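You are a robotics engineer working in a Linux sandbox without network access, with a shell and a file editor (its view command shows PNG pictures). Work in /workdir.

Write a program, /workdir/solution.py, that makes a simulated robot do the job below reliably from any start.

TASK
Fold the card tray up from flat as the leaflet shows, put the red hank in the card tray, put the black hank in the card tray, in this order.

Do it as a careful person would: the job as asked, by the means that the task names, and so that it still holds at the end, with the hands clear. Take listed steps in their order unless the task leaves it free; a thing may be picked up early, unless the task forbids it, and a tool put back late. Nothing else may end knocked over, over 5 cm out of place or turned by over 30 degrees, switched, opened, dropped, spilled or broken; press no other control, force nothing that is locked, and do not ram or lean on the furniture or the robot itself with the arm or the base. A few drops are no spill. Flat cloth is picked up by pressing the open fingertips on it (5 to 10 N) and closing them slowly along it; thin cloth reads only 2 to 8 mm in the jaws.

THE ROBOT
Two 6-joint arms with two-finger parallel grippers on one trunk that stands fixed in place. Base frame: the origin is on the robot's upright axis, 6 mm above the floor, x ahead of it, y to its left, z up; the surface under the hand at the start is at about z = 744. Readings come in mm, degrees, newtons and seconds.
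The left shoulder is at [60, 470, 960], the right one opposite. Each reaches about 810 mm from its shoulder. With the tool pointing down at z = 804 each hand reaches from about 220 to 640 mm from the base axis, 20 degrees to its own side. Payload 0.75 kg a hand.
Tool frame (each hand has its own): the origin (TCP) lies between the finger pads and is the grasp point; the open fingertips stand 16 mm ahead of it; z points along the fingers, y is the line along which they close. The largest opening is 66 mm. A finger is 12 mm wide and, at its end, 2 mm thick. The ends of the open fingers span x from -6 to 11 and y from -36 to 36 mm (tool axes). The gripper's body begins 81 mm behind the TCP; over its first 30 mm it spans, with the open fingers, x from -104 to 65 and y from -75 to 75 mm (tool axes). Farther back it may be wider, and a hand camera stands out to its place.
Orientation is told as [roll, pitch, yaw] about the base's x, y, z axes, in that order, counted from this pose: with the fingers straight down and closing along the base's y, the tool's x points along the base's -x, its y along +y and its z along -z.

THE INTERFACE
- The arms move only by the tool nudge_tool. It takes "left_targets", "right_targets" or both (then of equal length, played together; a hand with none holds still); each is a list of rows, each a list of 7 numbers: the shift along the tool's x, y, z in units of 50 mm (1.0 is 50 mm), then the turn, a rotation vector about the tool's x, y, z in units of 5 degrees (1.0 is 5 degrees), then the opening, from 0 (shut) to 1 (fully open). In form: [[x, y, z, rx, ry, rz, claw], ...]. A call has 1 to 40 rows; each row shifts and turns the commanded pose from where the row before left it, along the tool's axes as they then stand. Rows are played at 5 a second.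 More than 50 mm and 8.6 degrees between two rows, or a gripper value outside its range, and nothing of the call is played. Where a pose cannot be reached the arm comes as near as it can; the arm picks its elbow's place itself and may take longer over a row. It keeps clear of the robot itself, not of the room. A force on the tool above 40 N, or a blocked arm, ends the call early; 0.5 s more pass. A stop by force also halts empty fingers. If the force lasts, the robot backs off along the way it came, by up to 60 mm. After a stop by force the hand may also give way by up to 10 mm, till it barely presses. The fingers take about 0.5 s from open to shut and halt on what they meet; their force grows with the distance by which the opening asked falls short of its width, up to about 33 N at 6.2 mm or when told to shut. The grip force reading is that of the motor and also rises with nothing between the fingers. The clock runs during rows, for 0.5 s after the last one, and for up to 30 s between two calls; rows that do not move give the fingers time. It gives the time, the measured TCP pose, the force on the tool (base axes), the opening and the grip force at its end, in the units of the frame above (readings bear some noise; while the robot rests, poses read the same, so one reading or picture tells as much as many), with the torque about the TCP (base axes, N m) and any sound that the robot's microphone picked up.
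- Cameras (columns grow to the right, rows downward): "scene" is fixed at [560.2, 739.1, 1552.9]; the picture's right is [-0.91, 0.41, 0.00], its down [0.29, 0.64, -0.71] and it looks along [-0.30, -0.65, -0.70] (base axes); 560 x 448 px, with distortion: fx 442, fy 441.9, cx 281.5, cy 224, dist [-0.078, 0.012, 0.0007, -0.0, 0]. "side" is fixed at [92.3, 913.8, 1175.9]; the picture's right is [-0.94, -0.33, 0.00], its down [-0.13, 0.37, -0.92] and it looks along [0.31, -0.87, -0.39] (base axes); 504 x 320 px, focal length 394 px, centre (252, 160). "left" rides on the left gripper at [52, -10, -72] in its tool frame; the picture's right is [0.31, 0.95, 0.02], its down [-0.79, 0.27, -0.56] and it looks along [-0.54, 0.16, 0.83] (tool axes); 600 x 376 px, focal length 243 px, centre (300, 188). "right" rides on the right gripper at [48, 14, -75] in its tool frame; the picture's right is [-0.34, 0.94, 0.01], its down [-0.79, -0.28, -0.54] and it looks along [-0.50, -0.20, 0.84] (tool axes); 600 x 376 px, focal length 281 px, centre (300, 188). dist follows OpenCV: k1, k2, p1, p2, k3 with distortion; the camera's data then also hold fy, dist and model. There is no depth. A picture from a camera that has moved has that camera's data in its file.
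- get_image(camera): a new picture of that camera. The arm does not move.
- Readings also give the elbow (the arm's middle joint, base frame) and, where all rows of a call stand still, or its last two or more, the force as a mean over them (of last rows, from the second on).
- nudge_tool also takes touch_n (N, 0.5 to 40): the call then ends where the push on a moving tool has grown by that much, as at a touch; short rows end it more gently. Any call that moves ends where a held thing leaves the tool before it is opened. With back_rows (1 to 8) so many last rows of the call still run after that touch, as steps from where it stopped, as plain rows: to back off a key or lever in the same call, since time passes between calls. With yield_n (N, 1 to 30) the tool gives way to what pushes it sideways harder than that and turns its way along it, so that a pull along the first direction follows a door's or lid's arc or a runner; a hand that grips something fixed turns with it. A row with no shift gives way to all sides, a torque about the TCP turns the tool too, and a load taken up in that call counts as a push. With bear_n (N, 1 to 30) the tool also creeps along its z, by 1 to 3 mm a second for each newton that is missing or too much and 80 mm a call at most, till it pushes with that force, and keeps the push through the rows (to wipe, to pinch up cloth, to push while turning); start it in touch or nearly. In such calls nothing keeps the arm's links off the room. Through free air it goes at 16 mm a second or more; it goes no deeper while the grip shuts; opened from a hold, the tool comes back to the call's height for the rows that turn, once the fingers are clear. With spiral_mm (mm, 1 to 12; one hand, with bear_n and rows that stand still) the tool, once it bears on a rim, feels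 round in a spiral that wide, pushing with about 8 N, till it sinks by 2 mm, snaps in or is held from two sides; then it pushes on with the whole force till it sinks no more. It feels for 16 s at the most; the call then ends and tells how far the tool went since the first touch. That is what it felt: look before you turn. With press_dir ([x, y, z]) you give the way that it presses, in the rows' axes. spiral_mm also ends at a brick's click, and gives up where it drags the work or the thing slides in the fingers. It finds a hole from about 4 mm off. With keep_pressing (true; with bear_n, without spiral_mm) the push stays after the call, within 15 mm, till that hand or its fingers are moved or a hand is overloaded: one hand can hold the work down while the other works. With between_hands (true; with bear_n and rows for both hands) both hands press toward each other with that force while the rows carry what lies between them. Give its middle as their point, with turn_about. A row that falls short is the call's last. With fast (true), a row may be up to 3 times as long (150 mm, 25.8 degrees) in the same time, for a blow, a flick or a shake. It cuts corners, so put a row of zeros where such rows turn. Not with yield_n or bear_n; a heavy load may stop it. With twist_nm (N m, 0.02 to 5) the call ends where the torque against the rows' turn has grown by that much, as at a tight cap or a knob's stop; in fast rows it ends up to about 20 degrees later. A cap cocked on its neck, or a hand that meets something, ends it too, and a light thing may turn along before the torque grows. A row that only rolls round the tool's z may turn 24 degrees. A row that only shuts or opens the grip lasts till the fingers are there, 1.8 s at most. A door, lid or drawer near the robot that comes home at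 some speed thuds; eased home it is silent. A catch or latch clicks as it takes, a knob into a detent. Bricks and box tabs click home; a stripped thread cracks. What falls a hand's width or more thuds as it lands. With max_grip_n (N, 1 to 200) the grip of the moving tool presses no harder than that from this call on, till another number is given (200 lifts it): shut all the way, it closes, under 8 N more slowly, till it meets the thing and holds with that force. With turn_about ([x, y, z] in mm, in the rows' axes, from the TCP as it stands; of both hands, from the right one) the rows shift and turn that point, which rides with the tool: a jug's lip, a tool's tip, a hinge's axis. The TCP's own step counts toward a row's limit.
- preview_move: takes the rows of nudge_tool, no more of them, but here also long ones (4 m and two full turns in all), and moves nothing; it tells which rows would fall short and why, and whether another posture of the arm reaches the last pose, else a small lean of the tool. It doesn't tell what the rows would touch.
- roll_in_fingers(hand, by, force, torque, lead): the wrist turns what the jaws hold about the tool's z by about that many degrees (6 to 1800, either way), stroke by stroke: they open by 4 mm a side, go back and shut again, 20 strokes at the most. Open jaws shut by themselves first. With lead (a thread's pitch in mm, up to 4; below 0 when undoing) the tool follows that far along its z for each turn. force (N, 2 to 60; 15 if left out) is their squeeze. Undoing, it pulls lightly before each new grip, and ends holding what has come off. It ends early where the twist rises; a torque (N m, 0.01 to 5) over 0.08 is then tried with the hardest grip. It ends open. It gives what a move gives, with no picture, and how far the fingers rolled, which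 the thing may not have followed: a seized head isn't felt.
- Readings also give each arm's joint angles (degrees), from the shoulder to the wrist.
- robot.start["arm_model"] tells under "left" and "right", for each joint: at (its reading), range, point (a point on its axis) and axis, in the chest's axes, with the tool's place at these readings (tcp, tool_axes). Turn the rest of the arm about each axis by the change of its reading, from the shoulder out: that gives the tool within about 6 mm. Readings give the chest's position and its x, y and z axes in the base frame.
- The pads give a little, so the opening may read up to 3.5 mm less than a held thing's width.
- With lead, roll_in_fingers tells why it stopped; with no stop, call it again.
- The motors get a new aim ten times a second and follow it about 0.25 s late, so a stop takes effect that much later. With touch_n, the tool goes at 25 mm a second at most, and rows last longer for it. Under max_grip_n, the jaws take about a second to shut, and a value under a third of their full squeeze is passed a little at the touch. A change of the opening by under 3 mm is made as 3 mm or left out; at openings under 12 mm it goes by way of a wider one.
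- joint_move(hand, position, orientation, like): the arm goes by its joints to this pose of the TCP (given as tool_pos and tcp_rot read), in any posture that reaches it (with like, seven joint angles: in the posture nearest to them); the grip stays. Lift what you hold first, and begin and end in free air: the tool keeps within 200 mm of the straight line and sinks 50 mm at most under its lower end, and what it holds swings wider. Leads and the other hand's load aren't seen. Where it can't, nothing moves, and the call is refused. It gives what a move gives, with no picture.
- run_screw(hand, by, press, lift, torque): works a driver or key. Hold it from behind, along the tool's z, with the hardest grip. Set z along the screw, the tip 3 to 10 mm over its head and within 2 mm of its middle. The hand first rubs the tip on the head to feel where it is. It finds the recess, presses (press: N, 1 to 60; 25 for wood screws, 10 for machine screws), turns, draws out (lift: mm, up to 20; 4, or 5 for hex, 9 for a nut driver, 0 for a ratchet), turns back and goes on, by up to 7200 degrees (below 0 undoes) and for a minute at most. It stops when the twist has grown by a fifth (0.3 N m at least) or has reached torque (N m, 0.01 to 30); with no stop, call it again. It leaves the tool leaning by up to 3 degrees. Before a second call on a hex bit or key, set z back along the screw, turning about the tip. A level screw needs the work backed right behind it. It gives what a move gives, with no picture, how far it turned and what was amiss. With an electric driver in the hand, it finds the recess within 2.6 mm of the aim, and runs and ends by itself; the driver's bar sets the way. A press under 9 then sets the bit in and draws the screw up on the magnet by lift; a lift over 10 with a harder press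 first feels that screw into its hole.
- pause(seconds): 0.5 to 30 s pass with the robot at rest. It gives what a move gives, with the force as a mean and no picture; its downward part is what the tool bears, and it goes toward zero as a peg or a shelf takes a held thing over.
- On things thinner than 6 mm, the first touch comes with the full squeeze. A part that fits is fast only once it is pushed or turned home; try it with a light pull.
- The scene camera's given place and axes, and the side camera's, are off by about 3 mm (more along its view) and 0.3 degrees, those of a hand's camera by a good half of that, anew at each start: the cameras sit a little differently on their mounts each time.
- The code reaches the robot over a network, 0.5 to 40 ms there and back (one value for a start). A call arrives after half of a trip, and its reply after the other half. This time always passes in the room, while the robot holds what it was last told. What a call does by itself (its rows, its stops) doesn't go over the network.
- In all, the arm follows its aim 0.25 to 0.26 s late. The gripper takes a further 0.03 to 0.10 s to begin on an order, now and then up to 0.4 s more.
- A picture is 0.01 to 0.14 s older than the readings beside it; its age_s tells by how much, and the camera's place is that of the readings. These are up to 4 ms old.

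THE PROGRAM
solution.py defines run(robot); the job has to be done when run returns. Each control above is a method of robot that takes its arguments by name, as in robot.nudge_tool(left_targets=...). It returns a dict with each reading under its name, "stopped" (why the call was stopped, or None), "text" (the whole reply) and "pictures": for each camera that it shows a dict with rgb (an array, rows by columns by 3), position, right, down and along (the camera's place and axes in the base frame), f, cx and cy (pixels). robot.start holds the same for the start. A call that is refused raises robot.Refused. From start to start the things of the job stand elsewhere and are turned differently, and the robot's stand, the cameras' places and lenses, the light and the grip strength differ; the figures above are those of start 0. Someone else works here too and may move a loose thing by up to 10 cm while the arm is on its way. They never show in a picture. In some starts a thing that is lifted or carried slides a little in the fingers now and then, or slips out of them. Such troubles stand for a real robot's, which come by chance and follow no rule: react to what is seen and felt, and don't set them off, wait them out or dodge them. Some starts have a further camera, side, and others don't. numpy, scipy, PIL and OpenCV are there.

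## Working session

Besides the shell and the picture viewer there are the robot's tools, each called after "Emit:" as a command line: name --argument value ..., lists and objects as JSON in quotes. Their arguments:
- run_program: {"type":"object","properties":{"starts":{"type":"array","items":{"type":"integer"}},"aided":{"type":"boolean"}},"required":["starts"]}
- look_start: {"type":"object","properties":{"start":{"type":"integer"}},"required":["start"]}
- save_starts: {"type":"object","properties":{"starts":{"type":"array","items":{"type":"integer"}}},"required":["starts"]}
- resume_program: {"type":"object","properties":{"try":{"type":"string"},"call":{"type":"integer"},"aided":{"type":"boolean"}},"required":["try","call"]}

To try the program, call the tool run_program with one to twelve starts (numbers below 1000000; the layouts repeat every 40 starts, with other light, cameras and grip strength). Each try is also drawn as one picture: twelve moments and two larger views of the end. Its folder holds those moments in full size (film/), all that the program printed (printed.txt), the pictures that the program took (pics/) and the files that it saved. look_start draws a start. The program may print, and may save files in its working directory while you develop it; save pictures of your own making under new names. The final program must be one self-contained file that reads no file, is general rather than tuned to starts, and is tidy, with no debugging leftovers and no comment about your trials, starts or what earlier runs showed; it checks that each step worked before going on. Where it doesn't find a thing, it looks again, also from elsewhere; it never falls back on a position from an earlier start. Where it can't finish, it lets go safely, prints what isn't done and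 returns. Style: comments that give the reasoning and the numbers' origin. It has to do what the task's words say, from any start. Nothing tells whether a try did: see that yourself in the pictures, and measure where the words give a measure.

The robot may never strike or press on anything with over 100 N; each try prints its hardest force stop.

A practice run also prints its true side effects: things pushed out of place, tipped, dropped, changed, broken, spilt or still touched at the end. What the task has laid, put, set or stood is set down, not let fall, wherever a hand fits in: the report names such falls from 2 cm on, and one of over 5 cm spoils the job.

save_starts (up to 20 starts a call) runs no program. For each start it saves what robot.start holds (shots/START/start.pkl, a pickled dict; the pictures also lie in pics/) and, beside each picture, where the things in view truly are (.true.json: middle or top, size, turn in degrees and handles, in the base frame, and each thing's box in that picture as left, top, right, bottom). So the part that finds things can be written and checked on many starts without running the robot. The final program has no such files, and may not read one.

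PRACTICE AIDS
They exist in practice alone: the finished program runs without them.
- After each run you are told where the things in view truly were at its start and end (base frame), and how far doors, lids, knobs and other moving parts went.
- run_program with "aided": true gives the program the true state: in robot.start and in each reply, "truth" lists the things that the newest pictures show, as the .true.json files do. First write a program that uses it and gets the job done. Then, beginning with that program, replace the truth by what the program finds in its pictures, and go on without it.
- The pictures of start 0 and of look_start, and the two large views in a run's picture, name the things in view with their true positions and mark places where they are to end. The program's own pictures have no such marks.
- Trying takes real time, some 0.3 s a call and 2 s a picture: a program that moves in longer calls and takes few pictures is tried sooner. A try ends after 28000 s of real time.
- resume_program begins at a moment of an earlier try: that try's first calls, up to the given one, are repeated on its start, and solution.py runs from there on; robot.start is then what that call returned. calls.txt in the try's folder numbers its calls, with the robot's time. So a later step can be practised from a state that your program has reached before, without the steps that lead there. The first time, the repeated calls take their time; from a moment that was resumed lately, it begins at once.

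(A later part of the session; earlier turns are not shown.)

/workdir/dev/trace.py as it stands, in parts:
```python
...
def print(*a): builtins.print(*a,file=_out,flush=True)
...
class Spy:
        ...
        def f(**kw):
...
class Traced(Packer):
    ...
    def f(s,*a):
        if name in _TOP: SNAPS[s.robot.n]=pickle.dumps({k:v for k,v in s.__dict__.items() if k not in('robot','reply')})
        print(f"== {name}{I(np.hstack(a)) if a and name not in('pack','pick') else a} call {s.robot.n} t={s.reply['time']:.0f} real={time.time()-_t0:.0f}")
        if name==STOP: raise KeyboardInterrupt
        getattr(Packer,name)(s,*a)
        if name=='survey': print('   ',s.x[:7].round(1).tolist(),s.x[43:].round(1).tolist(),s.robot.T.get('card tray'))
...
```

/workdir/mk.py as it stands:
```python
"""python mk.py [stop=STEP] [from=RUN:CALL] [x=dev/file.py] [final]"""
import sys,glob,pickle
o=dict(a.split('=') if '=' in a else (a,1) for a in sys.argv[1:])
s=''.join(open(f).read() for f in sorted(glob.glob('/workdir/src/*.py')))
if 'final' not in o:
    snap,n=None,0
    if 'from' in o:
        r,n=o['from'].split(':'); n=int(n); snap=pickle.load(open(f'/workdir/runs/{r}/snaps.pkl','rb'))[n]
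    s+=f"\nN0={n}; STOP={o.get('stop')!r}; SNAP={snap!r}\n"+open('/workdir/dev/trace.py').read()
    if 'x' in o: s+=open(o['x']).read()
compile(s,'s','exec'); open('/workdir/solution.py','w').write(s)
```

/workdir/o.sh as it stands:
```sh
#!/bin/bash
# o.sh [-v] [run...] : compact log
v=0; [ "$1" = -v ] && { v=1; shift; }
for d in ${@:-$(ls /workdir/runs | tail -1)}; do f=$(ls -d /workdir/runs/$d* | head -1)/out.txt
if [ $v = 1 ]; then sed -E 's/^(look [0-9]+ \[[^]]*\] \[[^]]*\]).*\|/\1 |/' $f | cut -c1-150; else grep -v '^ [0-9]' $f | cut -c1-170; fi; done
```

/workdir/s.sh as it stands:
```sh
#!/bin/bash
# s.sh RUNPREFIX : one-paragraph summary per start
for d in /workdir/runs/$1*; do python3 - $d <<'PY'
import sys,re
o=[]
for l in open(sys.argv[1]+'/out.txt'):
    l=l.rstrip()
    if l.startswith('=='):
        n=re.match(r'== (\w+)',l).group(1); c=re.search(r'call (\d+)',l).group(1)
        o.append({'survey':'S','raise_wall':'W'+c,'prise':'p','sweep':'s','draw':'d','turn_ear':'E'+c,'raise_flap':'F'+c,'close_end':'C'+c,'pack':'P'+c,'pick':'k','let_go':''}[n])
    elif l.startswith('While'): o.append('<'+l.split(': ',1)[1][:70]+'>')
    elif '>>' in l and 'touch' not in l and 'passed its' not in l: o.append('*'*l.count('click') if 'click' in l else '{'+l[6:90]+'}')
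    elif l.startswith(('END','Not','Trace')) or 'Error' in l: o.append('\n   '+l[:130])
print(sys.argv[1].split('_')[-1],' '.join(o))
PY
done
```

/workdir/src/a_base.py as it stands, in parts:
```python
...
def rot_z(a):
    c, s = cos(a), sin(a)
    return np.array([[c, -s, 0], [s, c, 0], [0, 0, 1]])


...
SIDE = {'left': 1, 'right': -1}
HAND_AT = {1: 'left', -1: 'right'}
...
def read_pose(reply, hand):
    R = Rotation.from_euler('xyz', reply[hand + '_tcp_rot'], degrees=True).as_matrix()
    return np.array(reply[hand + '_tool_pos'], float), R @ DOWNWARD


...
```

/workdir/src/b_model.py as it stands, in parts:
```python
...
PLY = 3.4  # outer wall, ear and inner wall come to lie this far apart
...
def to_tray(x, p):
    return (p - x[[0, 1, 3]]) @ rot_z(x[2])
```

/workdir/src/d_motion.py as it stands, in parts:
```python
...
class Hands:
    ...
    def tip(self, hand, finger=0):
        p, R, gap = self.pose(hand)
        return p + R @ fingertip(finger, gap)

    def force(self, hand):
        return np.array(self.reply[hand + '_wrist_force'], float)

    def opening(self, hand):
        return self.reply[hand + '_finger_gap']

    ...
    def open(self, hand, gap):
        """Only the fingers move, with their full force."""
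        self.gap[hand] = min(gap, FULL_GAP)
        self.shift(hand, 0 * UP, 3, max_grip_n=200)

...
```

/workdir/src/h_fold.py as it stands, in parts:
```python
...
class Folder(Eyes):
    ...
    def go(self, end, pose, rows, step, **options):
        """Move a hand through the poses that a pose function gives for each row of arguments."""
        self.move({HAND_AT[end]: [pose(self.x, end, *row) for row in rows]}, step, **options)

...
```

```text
truly, at the end (base frame, mm): card tray middle [388.0, 2.0, 752.0], turned -90.0 degrees; red hank middle [421.0, 8.0, 767.0], turned -89.0 degrees; card tray inside top [392.0, 2.0, 754.0], turned -90.0 degrees; black hank middle [358.0, 1.0, 767.0], turned 91.0 degrees; card tray right wall top middle [388.0, -97.0, 806.0], turned to 83.2 degrees (shut 90.0, open 0.0); card tray right outer wall middle [388.0, -101.0, 779.0], turned to 89.5 degrees (shut 90.0, open 0.0); card tray right inner wall middle [388.0, -94.0, 780.0], turned to 95.9 degrees (shut 90.0, open 0.0)
truly, parts that move: card tray left front ear turns from 90 (shut) to 0 (open) degrees: 0 at the start, -12.6 to 141.7 on the way, 89.6 at the end; card tray right front ear turns from 90 (shut) to 0 (open) degrees: 0 at the start, -12.6 to 141.4 on the way, 89.6 at the end; card tray left wall top turns from 90 (shut) to 0 (open) degrees: 0 at the start, 0 to 99.7 on the way, 83.4 at the end; card tray left inner wall turns from 90 (shut) to 0 (open) degrees: 0 at the start, 0 to 110.3 on the way, 95.8 at the end; card tray left outer wall turns from 90 (shut) to 0 (open) degrees: 0 at the start, 0 to 90.5 on the way, 89.5 at the end; card tray right wall top turns from 90 (shut) to 0 (open) degrees: 0 at the start, 0 to 98.7 on the way, 83.2 at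 the end; card tray right outer wall turns from 90 (shut) to 0 (open) degrees: 0 at the start, 0 to 92.6 on the way, 89.5 at the end; card tray right inner wall turns from 90 (shut) to 0 (open) degrees: 0 at the start, 0 to 110.4 on the way, 95.9 at the end

start 138: the program ran to its end; ended at 814 s after 529 calls; force stops 0; side effects: none; picture: runs/057_start138/film.png
truly, at the start (base frame, mm): card tray middle [347.0, -134.0, 752.0], turned -80.0 degrees; red hank middle [374.0, 262.0, 763.0], turned -50.0 degrees; card tray inside top [352.0, -133.0, 754.0], turned -80.0 degrees; black hank middle [438.0, -415.0, 763.0], turned 96.0 degrees; card tray right inner wall middle [380.0, -320.0, 752.0], turned to 0.0 degrees (shut 90.0, open 0.0); card tray right wall top middle [375.0, -291.0, 752.0], turned to 0.0 degrees (shut 90.0, open 0.0); card tray right back ear middle [472.0, -248.0, 752.0], turned to 0.0 degrees (shut 90.0, open 0.0); card tray right outer wall middle [370.0, -261.0, 752.0], turned to 0.0 degrees (shut 90.0, open 0.0); leaflet middle [638.0, -194.0, 884.0], turned -92.0 degrees; card tray left inner wall middle [315.0, 53.0, 752.0], turned to 0.0 degrees (shut 90.0, open 0.0); card tray left wall top middle [320.0, 24.0, 752.0], turned to 0.0 degrees (shut 90.0, open 0.0); card tray left outer wall middle [325.0, -6.0, 752.0], turned to 0.0 degrees (shut 90.0, open 0.0); card tray left back ear middle [426.0, 16.0, 752.0], turned to 0.0 degrees (shut 90.0, open 0.0); card tray right front ear middle [269.0, -283.0, 752.0], turned to 0.0 degrees (shut 90.0, open 0.0); card tray back wall middle [450.0, -116.0, 752.0], turned to 0.0 degrees (shut 90.0, open 0.0); card tray left front ear middle [223.0, -19.0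, 752.0], turned to 0.0 degrees (shut 90.0, open 0.0)
truly, at the end (base frame, mm): card tray middle [350.0, -73.0, 752.0], turned -83.0 degrees; red hank middle [387.0, -65.0, 766.0], turned 98.0 degrees; card tray inside top [354.0, -73.0, 754.0], turned -83.0 degrees; black hank middle [315.0, -81.0, 766.0], turned -82.0 degrees; card tray left wall top middle [337.0, 26.0, 806.0], turned to 83.3 degrees (shut 90.0, open 0.0); card tray left outer wall middle [337.0, 29.0, 779.0], turned to 89.5 degrees (shut 90.0, open 0.0); card tray left inner wall middle [338.0, 22.0, 780.0], turned to 95.9 degrees (shut 90.0, open 0.0); card tray front wall middle [273.0, -83.0, 779.0], turned to 89.4 degrees (shut 90.0, open 0.0)
truly, parts that move: card tray right inner wall turns from 90 (shut) to 0 (open) degrees: 0 at the start, 0 to 110.6 on the way, 95.4 at the end; card tray right wall top turns from 90 (shut) to 0 (open) degrees: 0 at the start, 0 to 99.6 on the way, 83.8 at the end; card tray right back ear turns from 90 (shut) to 0 (open) degrees: 0 at the start, -16.4 to 139.9 on the way, 89.6 at the end; card tray right outer wall turns from 90 (shut) to 0 (open) degrees: 0 at the start, 0 to 92.2 on the way, 89.5 at the end; card tray left inner wall turns from 90 (shut) to 0 (open) degrees: 0 at the start, 0 to 110 on the way, 95.9 at the end; card tray left wall top turns from 90 (shut) to 0 (open) degrees: 0 at the start, 0 to 99.4 on the way, 83.3 at the end; card tray left outer wall turns from 90 (shut) to 0 (open) degrees: 0 at the start, -0.1 to 90.5 on the way, 89.5 at the end; card tray left back ear turns from 90 (shut) to 0 (open) degrees: 0 at the start, -16.4 to 138.3 on the way, 89.6 at the end

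start 143: the program ran to its end; ended at 820 s after 555 calls; force stops 0; side effects: none; picture: runs/057_start143/film.png
truly, at the start (base frame, mm): card tray middle [385.0, -21.0, 758.0], turned -86.0 degrees; red hank middle [388.0, 296.0, 769.0], turned 32.0 degrees; card tray inside top [389.0, -21.0, 759.0], turned -86.0 degrees; black hank middle [506.0, -379.0, 769.0], turned -169.0 degrees; card tray left outer wall middle [375.0, 122.0, 758.0], turned to 0.0 degrees (shut 90.0, open 0.0); card tray left front ear middle [277.0, 118.0, 758.0], turned to 0.0 degrees (shut 90.0, open 0.0); card tray left wall top middle [373.0, 151.0, 758.0], turned to 0.0 degrees (shut 90.0, open 0.0); card tray left inner wall middle [371.0, 180.0, 758.0], turned to 0.0 degrees (shut 90.0, open 0.0); card tray front wall middle [285.0, -28.0, 758.0], turned to 0.0 degrees (shut 90.0, open 0.0); card tray left back ear middle [473.0, 131.0, 758.0], turned to 0.0 degrees (shut 90.0, open 0.0); card tray right front ear middle [296.0, -174.0, 758.0], turned to 0.0 degrees (shut 90.0, open 0.0); card tray back wall middle [484.0, -15.0, 758.0], turned to 0.0 degrees (shut 90.0, open 0.0); card tray right outer wall middle [394.0, -164.0, 758.0], turned to 0.0 degrees (shut 90.0, open 0.0); card tray right wall top middle [396.0, -194.0, 758.0], turned to 0.0 degrees (shut 90.0, open 0.0); card tray right inner wall middle [398.0, -223.0, 758.0], turned to 0.0 degrees (shut 90.0, open 0.0); card tray right back ear middle [492.0, -161.0, 758.0], turned to 0.0 degrees (shut 90.0, open 0.0)
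truly, at the end (base frame, mm): card tray middle [400.0, -26.0, 758.0], turned -81.0 degrees; red hank middle [435.0, -14.0, 772.0], turned 100.0 degrees; card tray inside top [404.0, -25.0, 759.0], turned -81.0 degrees; black hank middle [367.0, -38.0, 772.0], turned -80.0 degrees; card tray left wall top middle [382.0, 86.0, 811.0], turned to 83.3 degrees (shut 90.0, open 0.0); card tray left outer wall middle [381.0, 90.0, 784.0], turned to 89.5 degrees (shut 90.0, open 0.0); card tray left inner wall middle [382.0, 83.0, 785.0], turned to 95.9 degrees (shut 90.0, open 0.0); card tray right wall top middle [419.0, -138.0, 811.0], turned to 83.2 degrees (shut 90.0, open 0.0); card tray right inner wall middle [418.0, -135.0, 785.0], turned to 96.0 degrees (shut 90.0, open 0.0); card tray front wall middle [327.0, -38.0, 784.0], turned to 89.4 degrees (shut 90.0, open 0.0)
truly, parts that move: card tray left outer wall turns from 90 (shut) to 0 (open) degrees: 0 at the start, -0.1 to 90.5 on the way, 89.5 at the end; card tray left front ear turns from 90 (shut) to 0 (open) degrees: 0 at the start, -8.7 to 139.6 on the way, 89.6 at the end; card tray left wall top turns from 90 (shut) to 0 (open) degrees: 0 at the start, 0 to 99 on the way, 83.3 at the end; card tray left inner wall turns from 90 (shut) to 0 (open) degrees: 0 at the start, 0 to 110.2 on the way, 95.9 at the end; card tray front wall turns from 90 (shut) to 0 (open) degrees: 0 at the start, 0 to 138.7 on the way, 89.4 at the end; card tray left back ear turns from 90 (shut) to 0 (open) degrees: 0 at the start, -27.9 to 138.9 on the way, 89.6 at the end; card tray right front ear turns from 90 (shut) to 0 (open) degrees: 0 at the start, -8.7 to 141.1 on the way, 89.6 at the end; card tray back wall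 turns from 90 (shut) to 0 (open) degrees: 0 at the start, 0 to 146.2 on the way, 89.4 at the end

start 158: the program ran to its end; ended at 807 s after 533 calls; force stops 0; side effects: none; picture: runs/057_start158/film.png
truly, at the start (base frame, mm): card tray middle [468.0, -5.0, 748.0], turned -101.0 degrees; red hank middle [297.0, 305.0, 759.0], turned -148.0 degrees; card tray inside top [472.0, -6.0, 750.0], turned -101.0 degrees; black hank middle [537.0, -275.0, 759.0], turned 10.0 degrees; card tray right front ear middle [344.0, -117.0, 748.0], turned to 0.0 degrees (shut 90.0, open 0.0); card tray right wall top middle [437.0, -162.0, 748.0], turned to 0.0 degrees (shut 90.0, open 0.0); card tray right inner wall middle [432.0, -191.0, 748.0], turned to 0.0 degrees (shut 90.0, open 0.0); card tray left front ear middle [395.0, 145.0, 748.0], turned to 0.0 degrees (shut 90.0, open 0.0); card tray right outer wall middle [443.0, -133.0, 748.0], turned to 0.0 degrees (shut 90.0, open 0.0); card tray front wall middle [368.0, 15.0, 748.0], turned to 0.0 degrees (shut 90.0, open 0.0); card tray left outer wall middle [493.0, 123.0, 748.0], turned to 0.0 degrees (shut 90.0, open 0.0); card tray left wall top middle [499.0, 152.0, 748.0], turned to 0.0 degrees (shut 90.0, open 0.0); card tray left inner wall middle [504.0, 181.0, 748.0], turned to 0.0 degrees (shut 90.0, open 0.0); card tray right back ear middle [541.0, -155.0, 748.0], turned to 0.0 degrees (shut 90.0, open 0.0); card tray back wall middle [568.0, -24.0, 748.0], turned to 0.0 degrees (shut 90.0, open 0.0); card tray left back ear middle [592.0, 107.0, 748.0], turned to 0.0 degrees (shut 90.0, open 0.0)
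truly, at the end (base frame, mm): card tray middle [399.0, 13.0, 748.0], turned -86.0 degrees; red hank middle [429.0, 23.0, 762.0], turned -84.0 degrees; card tray inside top [403.0, 13.0, 750.0], turned -86.0 degrees; black hank middle [364.0, 4.0, 762.0], turned 96.0 degrees; card tray left wall top middle [391.0, 113.0, 802.0], turned to 83.5 degrees (shut 90.0, open 0.0); card tray left outer wall middle [391.0, 116.0, 775.0], turned to 89.5 degrees (shut 90.0, open 0.0); card tray left inner wall middle [391.0, 109.0, 776.0], turned to 95.7 degrees (shut 90.0, open 0.0); card tray front wall middle [324.0, 7.0, 775.0], turned to 89.4 degrees (shut 90.0, open 0.0)
truly, parts that move: card tray right front ear turns from 90 (shut) to 0 (open) degrees: 0 at the start, -23.5 to 141.4 on the way, 89.6 at the end; card tray right wall top turns from 90 (shut) to 0 (open) degrees: 0 at the start, 0 to 100 on the way, 83.5 at the end; card tray right inner wall turns from 90 (shut) to 0 (open) degrees: 0 at the start, 0 to 112.8 on the way, 95.7 at the end; card tray left front ear turns from 90 (shut) to 0 (open) degrees: 0 at the start, -23.5 to 140.7 on the way, 89.6 at the end; card tray right outer wall turns from 90 (shut) to 0 (open) degrees: 0 at the start, 0 to 91.1 on the way, 89.5 at the end; card tray front wall turns from 90 (shut) to 0 (open) degrees: 0 at the start, 0 to 144.6 on the way, 89.4 at the end; card tray left outer wall turns from 90 (shut) to 0 (open) degrees: 0 at the start, 0 to 90.5 on the way, 89.5 at the end; card tray left wall top turns from 90 (shut) to 0 (open) degrees: 0 at the start, 0 to 99.7 on the way, 83.5 at the end

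start 124: the program ran to its end; ended at 967 s after 633 calls; force stops 0; side effects: none; picture: runs/057_start124/film.png
truly, at the start (base frame, mm): card tray middle [372.0, -37.0, 742.0], turned -105.0 degrees; red hank middle [441.0, 274.0, 753.0], turned 44.0 degrees; card tray inside top [376.0, -38.0, 743.0], turned -105.0 degrees; black hank middle [445.0, -446.0, 753.0], turned 144.0 degrees; card tray left outer wall middle [407.0, 94.0, 742.0], turned to 0.0 degrees (shut 90.0, open 0.0); card tray left front ear middle [302.0, 122.0, 742.0], turned to 0.0 degrees (shut 90.0, open 0.0); card tray left wall top middle [415.0, 128.0, 742.0], turned to 0.0 degrees (shut 90.0, open 0.0); card tray left inner wall middle [424.0, 161.0, 742.0], turned to 0.0 degrees (shut 90.0, open 0.0); card tray front wall middle [266.0, -9.0, 742.0], turned to 0.0 degrees (shut 90.0, open 0.0); card tray left back ear middle [511.0, 67.0, 742.0], turned to 0.0 degrees (shut 90.0, open 0.0); card tray right outer wall middle [337.0, -169.0, 742.0], turned to 0.0 degrees (shut 90.0, open 0.0); card tray right wall top middle [329.0, -202.0, 742.0], turned to 0.0 degrees (shut 90.0, open 0.0); card tray right back ear middle [442.0, -196.0, 742.0], turned to 0.0 degrees (shut 90.0, open 0.0); card tray right inner wall middle [320.0, -235.0, 742.0], turned to 0.0 degrees (shut 90.0, open 0.0); card tray back wall middle [478.0, -65.0, 742.0], turned to 0.0 degrees (shut 90.0, open 0.0); card tray right front ear middle [233.0, -141.0, 742.0], turned to 0.0 degrees (shut 90.0, open 0.0)
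truly, at the end (base frame, mm): card tray middle [389.0, -41.0, 742.0], turned -95.0 degrees; red hank middle [428.0, -46.0, 756.0], turned -94.0 degrees; card tray inside top [393.0, -41.0, 743.0], turned -95.0 degrees; black hank middle [449.0, -434.0, 753.0], turned 155.0 degrees; card tray left wall top middle [397.0, 60.0, 805.0], turned to 83.7 degrees (shut 90.0, open 0.0); card tray right wall top middle [380.0, -142.0, 805.0], turned to 83.6 degrees (shut 90.0, open 0.0); card tray left outer wall middle [397.0, 63.0, 773.0], turned to 89.6 degrees (shut 90.0, open 0.0); card tray right outer wall middle [380.0, -145.0, 773.0], turned to 89.6 degrees (shut 90.0, open 0.0); card tray right inner wall middle [381.0, -138.0, 774.0], turned to 95.7 degrees (shut 90.0, open 0.0); card tray front wall middle [310.0, -34.0, 773.0], turned to 89.3 degrees (shut 90.0, open 0.0)
truly, parts that move: card tray left outer wall turns from 90 (shut) to 0 (open) degrees: 0 at the start, 0 to 90.4 on the way, 89.6 at the end; card tray left front ear turns from 90 (shut) to 0 (open) degrees: 0 at the start, -18.2 to 141.1 on the way, 89.6 at the end; card tray left wall top turns from 90 (shut) to 0 (open) degrees: 0 at the start, 0 to 98.1 on the way, 83.7 at the end; card tray left inner wall turns from 90 (shut) to 0 (open) degrees: 0 at the start, 0 to 110 on the way, 95.6 at the end; card tray front wall turns from 90 (shut) to 0 (open) degrees: 0 at the start, 0 to 142.9 on the way, 89.3 at the end; card tray left back ear turns from 90 (shut) to 0 (open) degrees: 0 at the start, -17.5 to 140.4 on the way, 89.6 at the end; card tray right outer wall turns from 90 (shut) to 0 (open) degrees: 0 at the start, -0.1 to 90.7 on the way, 89.6 at the end; card tray right wall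 top turns from 90 (shut) to 0 (open) degrees: 0 at the start, 0 to 98.4 on the way, 83.6 at the end

start 128: the program ran to its end; ended at 840 s after 550 calls; force stops 0; side effects: none; picture: runs/057_start128/film.png
truly, at the start (base frame, mm): card tray middle [434.0, -30.0, 743.0], turned 82.0 degrees; red hank middle [600.0, 335.0, 754.0], turned -130.0 degrees; card tray inside top [430.0, -29.0, 744.0], turned 82.0 degrees; black hank middle [386.0, -342.0, 754.0], turned -37.0 degrees; card tray left outer wall middle [415.0, -168.0, 743.0], turned to 0.0 degrees (shut 90.0, open 0.0); card tray left wall top middle [410.0, -199.0, 743.0], turned to 0.0 degrees (shut 90.0, open 0.0); card tray left back ear middle [318.0, -155.0, 743.0], turned to 0.0 degrees (shut 90.0, open 0.0); card tray left inner wall middle [406.0, -229.0, 743.0], turned to 0.0 degrees (shut 90.0, open 0.0); card tray left front ear middle [511.0, -182.0, 743.0], turned to 0.0 degrees (shut 90.0, open 0.0); card tray back wall middle [336.0, -16.0, 743.0], turned to 0.0 degrees (shut 90.0, open 0.0); card tray right back ear middle [357.0, 122.0, 743.0], turned to 0.0 degrees (shut 90.0, open 0.0); card tray front wall middle [532.0, -43.0, 743.0], turned to 0.0 degrees (shut 90.0, open 0.0); card tray right outer wall middle [453.0, 108.0, 743.0], turned to 0.0 degrees (shut 90.0, open 0.0); card tray right wall top middle [458.0, 139.0, 743.0], turned to 0.0 degrees (shut 90.0, open 0.0); card tray right inner wall middle [462.0, 170.0, 743.0], turned to 0.0 degrees (shut 90.0, open 0.0); card tray right front ear middle [550.0, 95.0, 743.0], turned to 0.0 degrees (shut 90.0, open 0.0)
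truly, at the end (base frame, mm): card tray middle [406.0, -2.0, 743.0], turned 84.0 degrees; red hank middle [440.0, 1.0, 757.0], turned 85.0 degrees; card tray inside top [402.0, -2.0, 744.0], turned 84.0 degrees; black hank middle [370.0, 5.0, 757.0], turned -94.0 degrees; card tray right wall top middle [418.0, 105.0, 799.0], turned to 84.1 degrees (shut 90.0, open 0.0); card tray back wall middle [335.0, 5.0, 771.0], turned to 89.4 degrees (shut 90.0, open 0.0); card tray right outer wall middle [418.0, 109.0, 771.0], turned to 89.5 degrees (shut 90.0, open 0.0); card tray right inner wall middle [417.0, 102.0, 772.0], turned to 95.1 degrees (shut 90.0, open 0.0); card tray left wall top middle [394.0, -110.0, 799.0], turned to 83.9 degrees (shut 90.0, open 0.0); card tray left outer wall middle [394.0, -113.0, 771.0], turned to 89.5 degrees (shut 90.0, open 0.0); card tray right front ear middle [457.0, 101.0, 770.0], turned to 89.6 degrees (shut 90.0, open 0.0); card tray left inner wall middle [394.0, -106.0, 772.0], turned to 95.3 degrees (shut 90.0, open 0.0)
truly, parts that move: card tray left outer wall turns from 90 (shut) to 0 (open) degrees: 0 at the start, 0 to 92.4 on the way, 89.5 at the end; card tray left wall top turns from 90 (shut) to 0 (open) degrees: 0 at the start, 0 to 98.2 on the way, 83.9 at the end; card tray left back ear turns from 90 (shut) to 0 (open) degrees: 0 at the start, -17.9 to 140.1 on the way, 89.6 at the end; card tray left inner wall turns from 90 (shut) to 0 (open) degrees: 0 at the start, 0 to 110.8 on the way, 95.3 at the end; card tray left front ear turns from 90 (shut) to 0 (open) degrees: 0 at the start, -18 to 138.5 on the way, 89.6 at the end; card tray back wall turns from 90 (shut) to 0 (open) degrees: 0 at the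 start, 0 to 142.6 on the way, 89.4 at the end; card tray right back ear turns from 90 (shut) to 0 (open) degrees: 0 at the start, -17.9 to 142.4 on the way, 89.6 at the end; card tray front wall turns from 90 (shut) to 0 (open) degrees: 0 at the start, 0 to 142.7 on the way, 89.4 at the end
```

```bash
cd /workdir && sed -i "s/elif '>>' in l and 'touch' not in l/elif '>>' in l and 'held thing' not in l and 'touch' not in l/" s.sh && bash s.sh 057 | grep -v '^   END'; bash o.sh -v 057_start124 | awk "/== pack..black/{c++} c>=1" | cut -c1-140 | head -70
```

```text
start124 S W31 p p s W119 p p s E213 d E251 E266 E291 F306 F329 C351 ** C416 ** P471 k P504 k <it slipped out of the fingers>  P529 k {542 ['right hand out of reach, : row 5 (row 5: joint 6 at its end (1 is at the shoul} {543 ['right hand out of reach, : row 1 (row 1: joint 6 at its end (1 is at the shoul} <the black hank is not between the fingers>  P555 k {568 ['right hand out of reach, : row 6 (row 6: joint 6 at its end (1 is at the shoul} {569 ['right hand out of reach, : row 1 (row 1: joint 6 at its end (1 is at the shoul} <the black hank is not between the fingers>  P581 k {594 ['right hand out of reach, : row 6 (row 6: joint 6 at its end (1 is at the shoul} {595 ['right hand out of reach, : row 1 (row 1: joint 6 at its end (1 is at the shoul} <the black hank is not between the fingers>  P607 k {620 ['right hand out of reach, : row 6 (row 6: joint 6 at its end (1 is at the shoul} {621 ['right hand out of reach, : row 1 (row 1: joint 6 at its end (1 is at the shoul} <the black hank is not between the fingers>   
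   Not done: put the black hank in 
start126 S W31 p p s W118 d p p s E218 E243 E258 E283 F298 F321 C343 ** C421 ** P477 k P511 k 
start128 S W31 p p s W118 d p p p s E236 E261 E276 E301 F316 F339 C361 ** C427 ** P483 k P516 k 
start132 S W31 p s W101 d p p p s E222 E247 d E285 E310 F325 F348 C370 ** C439 C499 ** P543 k P576 d k 
start138 S W31 p p s W114 d p s E198 d E236 E251 E276 F291 F314 C336 ** C403 ** P460 k P494 k 
start142 S W31 p p p s W134 d p p s E241 E265 E280 E305 F320 F343 C365 ** C431 ** P492 k P526 k 
start143 S W31 p p s W116 p p p s E227 E252 E267 E292 F307 F330 C352 ** C431 ** P488 k P521 k 
start147 S W31 p p s W124 d p p s E223 E248 E263 E288 F303 F326 C348 ** C414 C471 ** P513 k P546 k 
start148 S W31 p p s W119 d p p s E227 E251 E266 E291 F306 F329 C351 ** C418 ** P473 k <the red hank is not between the fingers>  P498 k P534 k 
start151 S W31 p p s W124 p p p s E232 E257 E272 E297 F312 F335 C357 ** C423 ** P478 k P511 d k 
start158 S W31 p p s W122 d p p s E221 E245 E260 E285 F300 F323 C345 ** C411 ** P466 k P499 k {524 ['right hand out of reach, : row 2 (row 2: the arm is stretched; short by 8.0 mm} 
start159 S W31 p p s W123 d p p p s E235 E259 E274 E299 F314 d F351 C373 ** C429 ** P486 k P519 k 
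== pack('black',) call 504 t=786 real=903
spot 509 black ('[446 -443]', 146) ('[445 -446 753]', 144.0, 0)
look 513 [0.99] [387 -39 -5] |389,-41 y-5
room hank_needs (-1, -1) [37]
== pick(-1, 'black') call 514 t=795 real=910
spot 516 black ('[448 -447]', 144) ('[445 -446 753]', 144.0, 0)
 519 r shift [98 -399 6] f[-3 -0 1] g45.1 
   >> 520 ['stopped in row 7 (right hand): the held thing left the tool; the commanded pose is now the measured one']
While trying to put the black hank in: it slipped out of the fingers
== let_go() call 520 t=805 real=916
look 529 [0.99] [387 -39 -5] |389,-41 y-5
== pack('black',) call 529 t=815 real=921
spot 534 black ('[451 -431]', 156) ('[449 -434 753]', 155.0, 0)
look 538 [0.99] [387 -39 -5] |389,-41 y-5
room hank_needs (-1, -1) [37]
== pick(-1, 'black') call 539 t=823 real=928
spot 541 black ('[453 -432]', 153) ('[449 -434 753]', 155.0, 0)
   >> 542 ['right hand out of reach, : row 5 (row 5: joint 6 at its end (1 is at the shoulder); short by 2.0 mm and 3.0 degrees)']
   >> 543 ['right hand out of reach, : row 1 (row 1: joint 6 at its end (1 is at the shoulder); short by 3.0 mm and 4.0 degrees)']
 544 r shift [121 -390 85] f[3 -0 0] g0.0 
 545 r shift [121 -390 85] f[5 1 -1] g65.6 
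While trying to put the black hank in: the black hank is not between the fingers
== let_go() call 545 t=836 real=934
look 555 [0.99] [387 -39 -5] |389,-41 y-5
== pack('black',) call 555 t=853 real=943
spot 560 black ('[450 -431]', 155) ('[449 -434 753]', 155.0, 0)
look 564 [0.99] [387 -39 -5] |389,-41 y-5
room hank_needs (-1, -1) [37]
== pick(-1, 'black') call 565 t=860 real=948
spot 567 black ('[454 -432]', 153) ('[449 -434 753]', 155.0, 0)
   >> 568 ['right hand out of reach, : row 6 (row 6: joint 6 at its end (1 is at the shoulder); short by 2.0 mm and 5.0 degrees)']
   >> 569 ['right hand out of reach, : row 1 (row 1: joint 6 at its end (1 is at the shoulder); short by 2.0 mm and 4.0 degrees)']
 570 r shift [123 -392 88] f[4 1 -1] g0.0 
 571 r shift [123 -392 88] f[2 -0 1] g65.9 
While trying to put the black hank in: the black hank is not between the fingers
== let_go() call 571 t=872 real=954
look 581 [0.99] [387 -39 -5] |389,-41 y-5
== pack('black',) call 581 t=889 real=963
spot 586 black ('[451 -431]', 156) ('[449 -434 753]', 155.0, 0)
look 590 [0.99] [387 -39 -5] |389,-41 y-5
room hank_needs (-1, -1) [37]
== pick(-1, 'black') call 591 t=896 real=969
spot 593 black ('[454 -432]', 152) ('[449 -434 753]', 155.0, 0)
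   >> 594 ['right hand out of reach, : row 6 (row 6: joint 6 at its end (1 is at the shoulder); short by 1.0 mm and 4.0 degrees)']
   >> 595 ['right hand out of reach, : row 1 (row 1: joint 6 at its end (1 is at the shoulder); short by 2.0 mm and 4.0 degrees)']
 596 r shift [124 -391 87] f[2 1 -1] g0.0 
 597 r shift [124 -391 87] f[2 2 -0] g65.9 
While trying to put the black hank in: the black hank is not between the fingers
== let_go() call 597 t=909 real=975
look 607 [0.99] [387 -39 -5] |389,-41 y-5
== pack('black',) call 607 t=926 real=983
spot 612 black ('[451 -431]', 156) ('[449 -434 753]', 155.0, 0)
look 616 [0.99] [387 -39 -5] |389,-41 y-5
room hank_needs (-1, -1) [37]
== pick(-1, 'black') call 617 t=932 real=989
spot 619 black ('[454 -432]', 153) ('[449 -434 753]', 155.0, 0)
   >> 620 ['right hand out of reach, : row 6 (row 6: joint 6 at its end (1 is at the shoulder); short by 1.0 mm and 4.0 degrees)']
   >> 621 ['right hand out of reach, : row 1 (row 1: joint 6 at its end (1 is at the shoulder); short by 2.0 mm and 4.0 degrees)']
 622 r shift [126 -391 86] f[3 0 -1] g0.0 
 623 r shift [125 -390 86] f[3 0 -1] g65.6 
While trying to put the black hank in: the black hank is not between the fingers
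== let_go() call 623 t=946 real=996
== let_go() call 628 t=959 real=1002
Not done: put the black hank in
END call 633 t=967 real=1005 F89 B89 lf90 lb90 rf90 rb90 Lo90 Lt84 Li96 Ro90 Rt84 Ri96 |389,-41 y-5
```

```bash
cd /workdir && bash o.sh -v 057_start148 | awk "/== pack..red/{c++} c>=1" | cut -c1-140 | head -18; echo; bash o.sh -v 057_start132 | awk "/== close_end.1/{c++} /== pack/{c=-9} c>=1" | cut -c1-120; echo; bash o.sh -v 057_start158 | awk "/== pack..black/{c++} c>=1" | cut -c1-140
```

```text
== pack('red',) call 473 t=736 real=853
spot 478 red ('[420 353]', 142) ('[423 354 760]', 145.0, 0)
look 482 [0.99] [381 -13 -9] |383,-10 y-8
room hank_needs (1, 1) [36]
== pick(1, 'red') call 483 t=744 real=860
spot 485 red ('[425 350]', 145) ('[423 354 760]', 145.0, 0)
 488 l shift [-12 364 22] f[-0 0 0] g0.0 
 489 l shift [-12 365 22] f[-1 -0 -1] g65.9 
While trying to put the red hank in: the red hank is not between the fingers
== let_go() call 489 t=760 real=868
look 498 [0.99] [381 -14 -9] |383,-10 y-8
== pack('red',) call 498 t=775 real=876
spot 503 red ('[390 303]', 151) ('[393 304 760]', 154.0, 0)
spot 506 red ('[394 301]', 152) ('[393 304 760]', 154.0, 0)
look 510 [0.99] [380 -13 -9] |383,-10 y-8
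room hank_needs (1, 1) [36]
== pick(1, 'red') call 511 t=786 real=885
spot 513 red ('[395 301]', 152) ('[393 304 760]', 154.0, 0)

== close_end[1] call 439 t=693 real=785
room tuck_needs (1,) [18]
look 444 [0.97] [439 -4 3] |435,-3 y3
 445 r holdi[-26 -57 20] e[-1 -3 -2] [-26 -60 4] f[-3 -4 4] g0.0 
 446 r bear [-25 -59 3] f[-1 -5 23] g0.0 |436,-3 y3
 447 r bear [-25 -59 3] f[-4 -3 22] g0.0 
look 452 [0.97] [440 -5 3] |436,-3 y3
 453 l tucki[46 -52 27 0 38] e[1 -2 0] [11 243 44] f[1 -0 1] g59.8 |436,-3 y4
 454 l tucki[86 1 27 0] e[2 3 1] [12 151 74] f[-2 2 0] g59.5 B88 lf89 lb89 Lo84 Lt3 Li3 |437,-3 y3
 455 l tucki[90 20 32 0] e[2 2 -1] [12 134 76] f[-4 4 1] g59.5 F88 lf90 lb90 Lo90 Lt8 Li6
 456 l tucki[90 45 38 0] e[3 3 0] [13 117 74] f[-3 4 1] g59.5 Lt24 Li13
 457 l tucki[89 65 38 0] e[2 1 3] [13 107 66] f[-2 4 2] g59.5 Lt40
 458 l tucki[85 80 38 1] e[0 -4 1] [11 97 55] f[2 -1 3] g50.8 Lt58 Li12
 459 l tucki[85 95 34 1] e[-2 -3 1] [8 98 50] f[-1 2 4] g43.4 Lt72
 460 l tucki[85 110 28 1] e[-2 -2 1] [8 102 46] f[-2 2 3] g34.6 lf89 lb89 Lo88 Lt88 Li11
 461 l tucki[86 122 20 1] e[-2 -3 -3] [8 105 42] f[5 -5 3] g25.9 lf90 lb90 Lo90 Lt99 Li14
   >> 462 ['stopped in row 2 (left hand): the held thing left the tool; the commanded pose is now the measured one']
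 463 l tucki[87 135 14 1] e[-1 -4 -1] [9 107 43] f[-5 4 7] g19.6 Li24
   >> 464 ['stopped in row 4 (left hand): the held thing left the tool; the commanded pose is now the measured one']
 465 l tucki[88 150 17 1] e[-1 -4 2] [9 107 43] f[0 -1 4] g18.5 Lt100 Li30
 467 l tucki[89 150 41 1] e[1 -1 5] [11 102 27] f[-3 1 4] g30.1 Lo89 Lt99 Li44
 468 l squee[20 24] e[1 1 1] [11 106 21] f[-1 1 3] g24.5 Li59
 469 l squee[22 19] e[1 -2 -2] [11 106 20] f[2 -3 6] g21.3 Lt98 Li61
 470 l squee[24 14] e[-1 -2 -3] [9 109 21] f[6 -8 -3] g16.8 Lt82 Li84 |436,-2 y4
   >> 471 ['stopped in row 6 (left hand): the held thing left the tool; the commanded pose is now the measured one']
 472 l squee[25 10] e[-5 1 -2] [5 114 23] f[-4 4 -5] g8.4 Lo90 Lt72 Li109 |434,-1 y5
 473 l squee[25 0] e[-0 0 -1] [10 113 24] f[-5 5 -2] g8.4 Lt70 Li110 |435,-1 y4
 474 l squee[25 0] e[0 0 -1] [10 113 24] f[3 -3 -1] g8.4 |435,-2 y4
 475 l squee[25 0] e[0 0 -1] [10 113 24] f[4 -4 -3] g8.4 |436,-2 y4
 476 l squee[21 0] e[0 0 3] [10 113 24] f[4 -3 0] g8.4 
 477 l squee[17 0] e[1 -0 7] [11 113 24] f[-3 3 9] g8.4 
 478 l squee[13 0] e[1 -0 11] [11 113 24] f[-10 10 24] g8.4 
 479 l shift [11 113 24] f[-1 1 1] g8.4 Lt72 Li109
 480 l shift [10 114 24] f[-1 2 0] g18.5 Lt70
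 481 l squee[73 24 4] e[1 -1 4] [11 109 77] f[-0 -0 -3] g22.4 
look 486 [0.98] [441 -6 4] |436,-2 y4
 487 r shift [-28 -57 4] f[-2 -0 2] g0.0 Li108
look 493 [0.96] [440 -4 4] |436,-2 y4
 494 l seati[5] e[1 -1 -1] [11 110 57] f[1 -0 1] g0.0 
 495 l bear [12 110 57] f[0 -1 13] g0.0 
 496 l bear [12 110 57] f[0 0 17] g0.0 
 497 l bear [12 110 57] f[-1 1 25] g0.0 
 498 l shift [10 112 57] f[-4 4 1] g0.0 Li107
== close_end[1] call 499 t=784 real=890
room tuck_needs (1,) [21]
look 504 [0.96] [439 -5 3] |436,-2 y4
 505 r holdi[-26 -57 20] e[1 -1 -0] [-25 -59 6] f[0 1 1] g0.0 
 506 r bear [-25 -59 3] f[0 -1 21] g0.0 Li108
 507 r bear [-25 -59 3] f[-1 -1 21] g0.0 
look 512 [0.93] [441 -5 4] |436,-2 y4
 513 l squee[20 46 4] e[1 1 -1] [11 100 19] f[-0 0 1] g46.5 
 514 l squee[20 24] e[1 2 -2] [11 108 18] f[5 -4 -3] g22.8 lb89 Lo88 Lt72 Li89
 515 l squee[22 19] e[0 1 -1] [10 110 21] f[6 -5 -3] g19.2 lb90 Lt75 Li90
   >> 516 ['stopped in row 3 (left hand): the held thing left the tool; the commanded pose is now the measured one']
 517 l squee[24 14] e[-1 1 -0] [9 111 24] f[-1 1 6] g12.6 F87 B87 Lo90 Lt70 Li103
 518 l squee[25 10] e[-1 -1 -1] [9 112 24] f[-5 5 -0] g11.9 F88 B88 Li104
 519 l squee[25 0] e[0 -0 -1] [10 113 24] f[-4 5 2] g8.4 F87 B87 Li110 |437,-2 y4
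 520 l squee[25 0] e[0 -0 -1] [10 113 24] f[-4 4 -1] g8.4 
 521 l squee[25 0] e[0 -0 -1] [10 113 24] f[0 -1 -7] g8.4 
 522 l squee[21 0] e[1 -0 3] [11 113 24] f[-5 6 7] g8.4 |437,-2 y3
 523 l squee[17 0] e[1 -0 7] [12 112 24] f[-6 7 18] g8.4 Li111
 524 l squee[13 0] e[2 -1 10] [12 112 23] f[-12 16 27] g8.8 Lt76 Li104
 525 l shift [12 113 22] f[3 -5 6] g8.4 B88 Lt78 Li102
 526 l shift [11 114 23] f[-3 4 -1] g18.5 F88 Li101
 527 l squee[73 24 4] e[-2 8 -4] [8 118 69] f[0 0 -3] g24.5 
look 532 [0.98] [442 -6 3] |437,-2 y3
 533 r shift [-28 -61 4] f[-3 -3 1] g0.0 
look 539 [0.95] [442 -6 3] |437,-2 y3
 540 l seati[5] e[-1 -0 -1] [10 111 57] f[1 -0 1] g0.0 
   >> 541 ['heard: click, click']
 541 l bear [10 111 56] f[1 -2 12] g0.0 F89 B89 Lt83 Li96
 542 l shift [9 110 59] f[-4 4 1] g0.0 

== pack('black',) call 499 t=766 real=863
spot 504 black ('[542 -271]', 10) ('[537 -275 759]', 10.0, 0)
look 508 [0.98] [398 12 4] |399,13 y4
room hank_needs (-1, -1) [10]
== pick(-1, 'black') call 509 t=776 real=871
spot 511 black ('[544 -272]', 9) ('[537 -275 759]', 10.0, 0)
 514 r shift [124 -295 5] f[-1 -1 3] g43.8 
look 518 [0.96] [398 12 4] |399,13 y4
 522 r shift [-34 1 21] f[3 4 -0] g53.8 
   >> 524 ['right hand out of reach, : row 2 (row 2: the arm is stretched; short by 8.0 mm and 0.0 degrees)']
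spot 528 black ('[360 -2]', 92) ('[364 4 762]', 96.0, 0)
look 532 [0.98] [399 12 4] |399,13 y4
END call 533 t=807 real=892 F89 B89 lf90 lb90 rf90 rb90 Lo90 Lt84 Li96 Ro90 Rt84 Ri96 |399,13 y4
```

```bash
cd /workdir && cat > tmp/ck.py <<'EOF'
import re,glob,sys
for d in sorted(sum([glob.glob(f'/workdir/runs/{p}*') for p in sys.argv[1:]],[])):
    txt=open(d+'/out.txt').read()
    for part in txt.split('== close_end')[1:]:
        part=part.split('== pack')[0]; o=[]; t=i=None; on=False; click=False; mt=0
        for l in part.split('\n'):
            if 'click' in l: click=True; continue
            if not re.match(r' \d',l): continue
            m=re.search(r'[LR]t(-?\d+)',l); t=m.group(1) if m else t; mt=max(mt,int(t or 0))
            m=re.search(r'[LR]i(-?\d+)',l); i=m.group(1) if m else i
            if 'squee[25 0]' in l: on=True
            if on:
                tag=re.match(r' \d+ . (\w+)(\[[^]]*\])?',l); f=re.search(r'f\[(.*?)\] g([\d.]+)',l)
                o.append(f"{'*' if click else ''}{(tag.group(2) or tag.group(1))[1:3]}:{f.group(1).split()[2]}N,{f.group(2)},{t}/{i}")
                if click: break
        print(d[-3:],part[:4],'max',mt,' '.join(o[1:][-7:]))
EOF
python tmp/ck.py 056 057
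```

```text
rt1 [-1] max 98 25:5N,8.0,70/110 25:2N,8.8,71/109 21:8N,8.8,72/108 *17:10N,9.1,80/100
rt1 [1]  max 100 25:-7N,8.4,70/110 25:-4N,8.8,70/110 21:4N,8.8,70/110 *17:9N,8.8,80/100
t13 [-1] max 96 9 :25N,8.5,72/108 hi:-2N,8.5,74/107 hi:1N,18.5,74/105 82:-2N,24.4,75/104 hi:4N,0.0,75/104 5]:2N,0.0,75/104 *ea:13N,0.0,83/97
t13 [1]  max 98 25:-1N,8.2,71/109 25:0N,8.8,72/109 21:0N,8.8,72/108 17:7N,8.8,72/108 *13:8N,9.4,80/100
t17 [-1] max 100 25:-10N,8.4,70/110 25:-6N,8.9,70/110 21:-7N,8.9,71/109 17:5N,8.9,75/106 *13:12N,9.1,80/100
t17 [1]  max 99 25:-7N,8.6,71/109 25:-6N,8.6,72/108 21:-6N,8.6,72/108 17:5N,8.6,72/108 13:18N,8.9,77/103 *9 :10N,9.1,80/100
t24 [-1] max 98 9 :22N,8.5,77/103 hi:3N,8.5,77/103 hi:-0N,18.5,78/101 76:-2N,24.7,80/99 hi:2N,0.0,80/99 5]:0N,0.0,80/99 *ea:12N,0.0,83/96
t24 [1]  max 99 25:1N,8.5,71/109 25:-1N,9.0,71/109 21:6N,9.0,71/109 *17:13N,9.4,80/100
t29 [-1] max 14 25:4N,4.9,-3/-4 25:4N,5.6,-2/-3 21:8N,5.6,-1/-3 17:23N,5.6,-1/-3 13:8N,5.5,-1/-3 hi:-1N,0.0,-1/-3 hi:-0N,19.6,4/2
t29 [-1] max 4 25:2N,4.9,-4/-5 25:4N,5.7,-4/-5 21:4N,5.7,-4/-5 17:21N,5.5,-2/-4 13:9N,5.5,-2/-4 hi:-1N,0.0,-2/-4 hi:0N,19.6,4/2
t29 [-1] max 99 25:-8N,8.5,70/111 25:-8N,8.4,69/111 21:-1N,8.4,70/110 17:13N,8.4,70/110 *13:9N,9.2,80/100
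t29 [1]  max 2 25:1N,4.8,-4/-3 25:-0N,5.5,-3/-3 21:11N,5.5,-4/-3 17:23N,5.6,-3/-3 13:7N,5.5,-3/-3 hi:-1N,5.5,-3/-3 hi:-0N,19.5,2/2
t29 [1]  max 99 25:-4N,8.5,71/109 25:-9N,8.5,71/109 21:-5N,8.4,70/110 17:12N,8.5,71/109 *13:24N,8.7,80/100
t33 [-1] max 98 25:-6N,8.7,70/110 25:-6N,8.7,70/110 21:-1N,8.7,70/110 *17:12N,9.0,80/100
t33 [1]  max 99 25:-8N,8.7,70/110 25:-8N,8.7,70/110 21:1N,8.7,70/110 17:15N,8.7,73/107 *13:10N,9.2,80/100
t37 [-1] max 99 25:-9N,8.3,69/111 25:-6N,9.0,70/110 21:-1N,8.8,70/110 17:7N,8.8,73/107 *13:12N,9.0,81/100
t37 [1]  max 99 25:-9N,8.3,73/107 25:-9N,8.8,73/107 21:-9N,8.8,73/107 17:-2N,8.8,73/107 13:8N,9.2,79/101 *9 :7N,9.2,80/100
rt5 [-1] max 100 25:-9N,8.6,70/110 25:-8N,8.7,70/110 21:-5N,8.6,70/110 17:14N,8.6,75/105 *13:20N,8.8,80/100
rt5 [1]  max 100 25:-8N,8.6,71/109 25:-8N,8.6,71/109 21:5N,8.6,72/108 17:12N,8.6,73/107 *13:19N,8.8,80/101
124 [-1] max 98 25:-9N,8.3,69/111 25:-7N,9.0,69/111 21:-7N,9.0,70/110 17:5N,9.0,70/110 *13:11N,9.0,80/100
124 [1]  max 98 25:-9N,8.3,70/110 25:-8N,9.0,70/110 21:-2N,9.0,70/110 17:4N,9.0,71/109 *13:12N,9.0,80/100
126 [-1] max 85 9 :8N,9.2,75/106 hi:-0N,9.0,75/105 hi:1N,18.1,75/105 77:-2N,24.0,74/105 hi:1N,0.0,74/105 5]:2N,0.0,74/105 *ea:13N,0.0,82/98
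126 [1]  max 98 25:-9N,8.4,69/111 25:-7N,9.0,69/111 21:-5N,9.0,69/111 17:4N,9.0,70/110 *13:10N,9.2,80/100
128 [-1] max 98 25:-9N,8.4,70/110 25:-10N,8.4,70/110 21:-6N,8.4,69/111 17:15N,8.4,71/109 *13:11N,9.3,80/100
128 [1]  max 98 25:-5N,8.7,71/109 25:-3N,8.7,71/109 21:-2N,8.7,71/109 17:7N,8.7,71/109 *13:17N,9.0,80/100
132 [-1] max 98 25:-8N,8.4,70/110 25:-8N,8.8,70/110 21:-7N,8.8,70/110 17:7N,8.8,71/109 13:4N,8.8,71/109 *9 :12N,9.1,80/100
132 [1]  max 100 73:-3N,22.4,70/109 hi:2N,0.0,70/108 5]:1N,0.0,70/108 ea:13N,0.0,70/108 ea:17N,0.0,70/108 ea:25N,0.0,70/108 hi:1N,0.0,70/107
132 [1]  max 83 13:27N,8.8,76/104 hi:6N,8.4,78/102 hi:-1N,18.5,78/101 73:-3N,24.5,78/101 hi:1N,0.0,78/101 5]:1N,0.0,78/101 *ea:12N,0.0,83/96
138 [-1] max 99 25:-11N,8.4,70/110 25:-9N,8.4,70/111 21:-5N,8.4,70/110 17:15N,8.4,72/109 *13:20N,8.8,80/101
138 [1]  max 99 25:-9N,8.4,70/110 25:-4N,8.8,70/110 21:2N,8.8,70/110 *17:10N,9.0,80/100
142 [-1] max 99 25:16N,8.1,71/109 *25:8N,8.9,80/100
142 [1]  max 98 25:-9N,8.4,77/103 25:-7N,9.2,76/104 21:-3N,8.9,76/104 17:-2N,8.9,76/104 13:5N,8.9,76/104 *9 :9N,9.2,80/100
143 [-1] max 98 25:-8N,8.1,70/110 25:-6N,8.9,70/110 21:-3N,8.9,71/109 17:-0N,8.9,71/109 13:7N,8.9,74/106 *9 :12N,9.2,80/100
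143 [1]  max 99 25:-3N,8.1,70/110 25:-8N,8.9,70/110 21:-4N,8.9,70/110 17:3N,8.9,70/110 *13:12N,8.9,80/101
147 [-1] max 98 25:-7N,8.2,70/110 25:-8N,8.8,70/110 21:-2N,8.8,70/110 17:3N,8.8,70/110 *13:12N,9.2,80/100
147 [1]  max 100 73:-2N,24.5,70/109 hi:1N,0.0,70/108 5]:1N,0.0,70/108 ea:14N,0.0,70/108 ea:19N,0.0,70/108 ea:26N,0.0,70/107 hi:0N,0.0,70/108
147 [1]  max 80 25:0N,8.2,71/109 25:1N,8.8,71/109 21:8N,8.8,72/108 *17:14N,9.2,80/100
148 [-1] max 98 25:-4N,8.3,71/109 25:-0N,9.0,72/108 21:9N,9.0,76/104 *17:13N,9.0,80/100
148 [1]  max 100 25:-5N,8.3,70/110 25:-4N,8.8,71/109 21:4N,8.8,71/109 *17:13N,9.1,80/101
151 [-1] max 98 25:-10N,8.6,70/110 25:-7N,9.0,70/110 21:-6N,9.0,70/110 17:9N,9.0,78/102 *13:11N,9.3,80/100
151 [1]  max 100 25:-6N,8.6,70/110 25:-2N,9.0,70/110 21:-4N,9.0,71/110 17:3N,9.0,74/106 *13:11N,9.0,80/100
158 [-1] max 100 25:-8N,8.3,67/113 25:-8N,8.3,67/113 21:-6N,8.6,67/113 *17:10N,9.0,80/100
158 [1]  max 100 25:-8N,8.3,71/110 25:-7N,9.0,71/110 21:-4N,9.0,71/109 17:8N,9.0,76/104 *13:11N,9.3,80/100
159 [-1] max 98 25:-1N,8.2,70/110 25:-5N,8.8,70/110 21:3N,8.8,72/108 *17:8N,8.8,81/100
159 [1]  max 98 25:-10N,8.2,70/110 25:-10N,8.8,70/110 21:-5N,8.8,70/110 17:7N,8.8,76/104 *13:12N,8.8,80/100
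```

```bash
cd /workdir && grep -nE "squee\[(25|21|17|13|9) (0|10)\]|== close" runs/057_start147/out.txt | cut -c1-120 | sed -n 9,18p; grep -nE "squee\[(25|21|17|13|9) (0|10)\]|== close" runs/056_start13/out.txt | cut -c1-120 | head -9
cat > dev/y1.py <<'EOF'

def experiment(w):
    end=1 if w.opening('left')>5 else -1; hand=HAND_AT[end]
    w.gap={h:0. for h in SIDE}; w.command={h:read_pose(w.reply,h) for h in SIDE}; w.clicks=0
    t=to_tray(w.x,w.tip(hand)); w.x[:2]+=(rot_z(w.x[2])@(t-(10,end*(w.x[4]/2-PLY),0)))[:2]
    w.go(end,squeezing,[(25,0)],1,max_grip_n=8)
    w.open(hand,12)
    w.go(end,squeezing,[(25,0)]*6,10,max_grip_n=8)
    for up in (21,17,13,9):
        if w.clicks<2 and w.force(hand)[2]<22: w.go(end,squeezing,[(up,0)],1,max_grip_n=8)
EOF
python mk.py from=057_start132:439 x=dev/y1.py
```

```text
251:== close_end[1] call 414 t=660 real=750
273: 444 l squee[25 10] e[-5 1 -3] [4 100 22] f[-5 -1 -3] g10.9 Lo90 Lt70 Li108 |384,3 y2
274: 445 l squee[25 0] e[-1 0 -2] [8 100 23] f[-4 -1 -1] g8.5 Lt71 Li110 |386,2 y1
275: 446 l squee[25 0] e[-1 0 -1] [8 99 24] f[-0 -6 -8] g8.5 Lt70 |387,2 y1
276: 447 l squee[25 0] e[-0 -0 -0] [10 99 25] f[-0 -5 -7] g8.5 |387,2 y0 t1
277: 448 l squee[21 0] e[2 -1 4] [12 98 25] f[2 -6 -6] g8.5 |389,1 y0 t1
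278: 449 l squee[17 0] e[3 -0 6] [13 99 23] f[-1 -2 6] g8.2 |389,1 y0
279: 450 l squee[13 0] e[3 0 10] [13 99 23] f[-6 2 22] g8.5 Lt71 Li109
291:== close_end[1] call 471 t=748 real=848
302: 489 l squee[25 10] e[-1 -1 0] [9 98 25] f[3 -5 -2] g8.8 Lt71 Li109
205:== close_end[-1] call 339 t=541 real=593
236: 383 r squee[25 10] e[-2 0 -6] [8 -107 19] f[2 3 -2] g11.4 Ri109
237: 384 r squee[25 0] e[-4 -1 -5] [5 -108 20] f[2 6 -4] g8.5 Ri110 |387,21 y-8
238: 385 r squee[25 0] e[-3 0 -2] [7 -107 23] f[0 2 -9] g8.5 Rt69 Ri111 |388,21 y-8 t1
239: 386 r squee[25 0] e[-2 0 -0] [7 -107 25] f[-1 3 -8] g8.5 
240: 387 r squee[21 0] e[4 3 8] [14 -105 29] f[1 5 -7] g8.5 Rt68 Ri112 |392,22 y-6 t2
241: 388 r squee[17 0] e[3 1 3] [13 -106 20] f[0 2 1] g8.3 Rt70 Ri110 |391,22 y-7
242: 389 r squee[13 0] e[3 1 7] [13 -106 20] f[-1 -3 14] g8.3 
243: 390 r squee[9 0] e[3 1 10] [13 -106 19] f[-6 -8 25] g8.5 Rt72 Ri108
```

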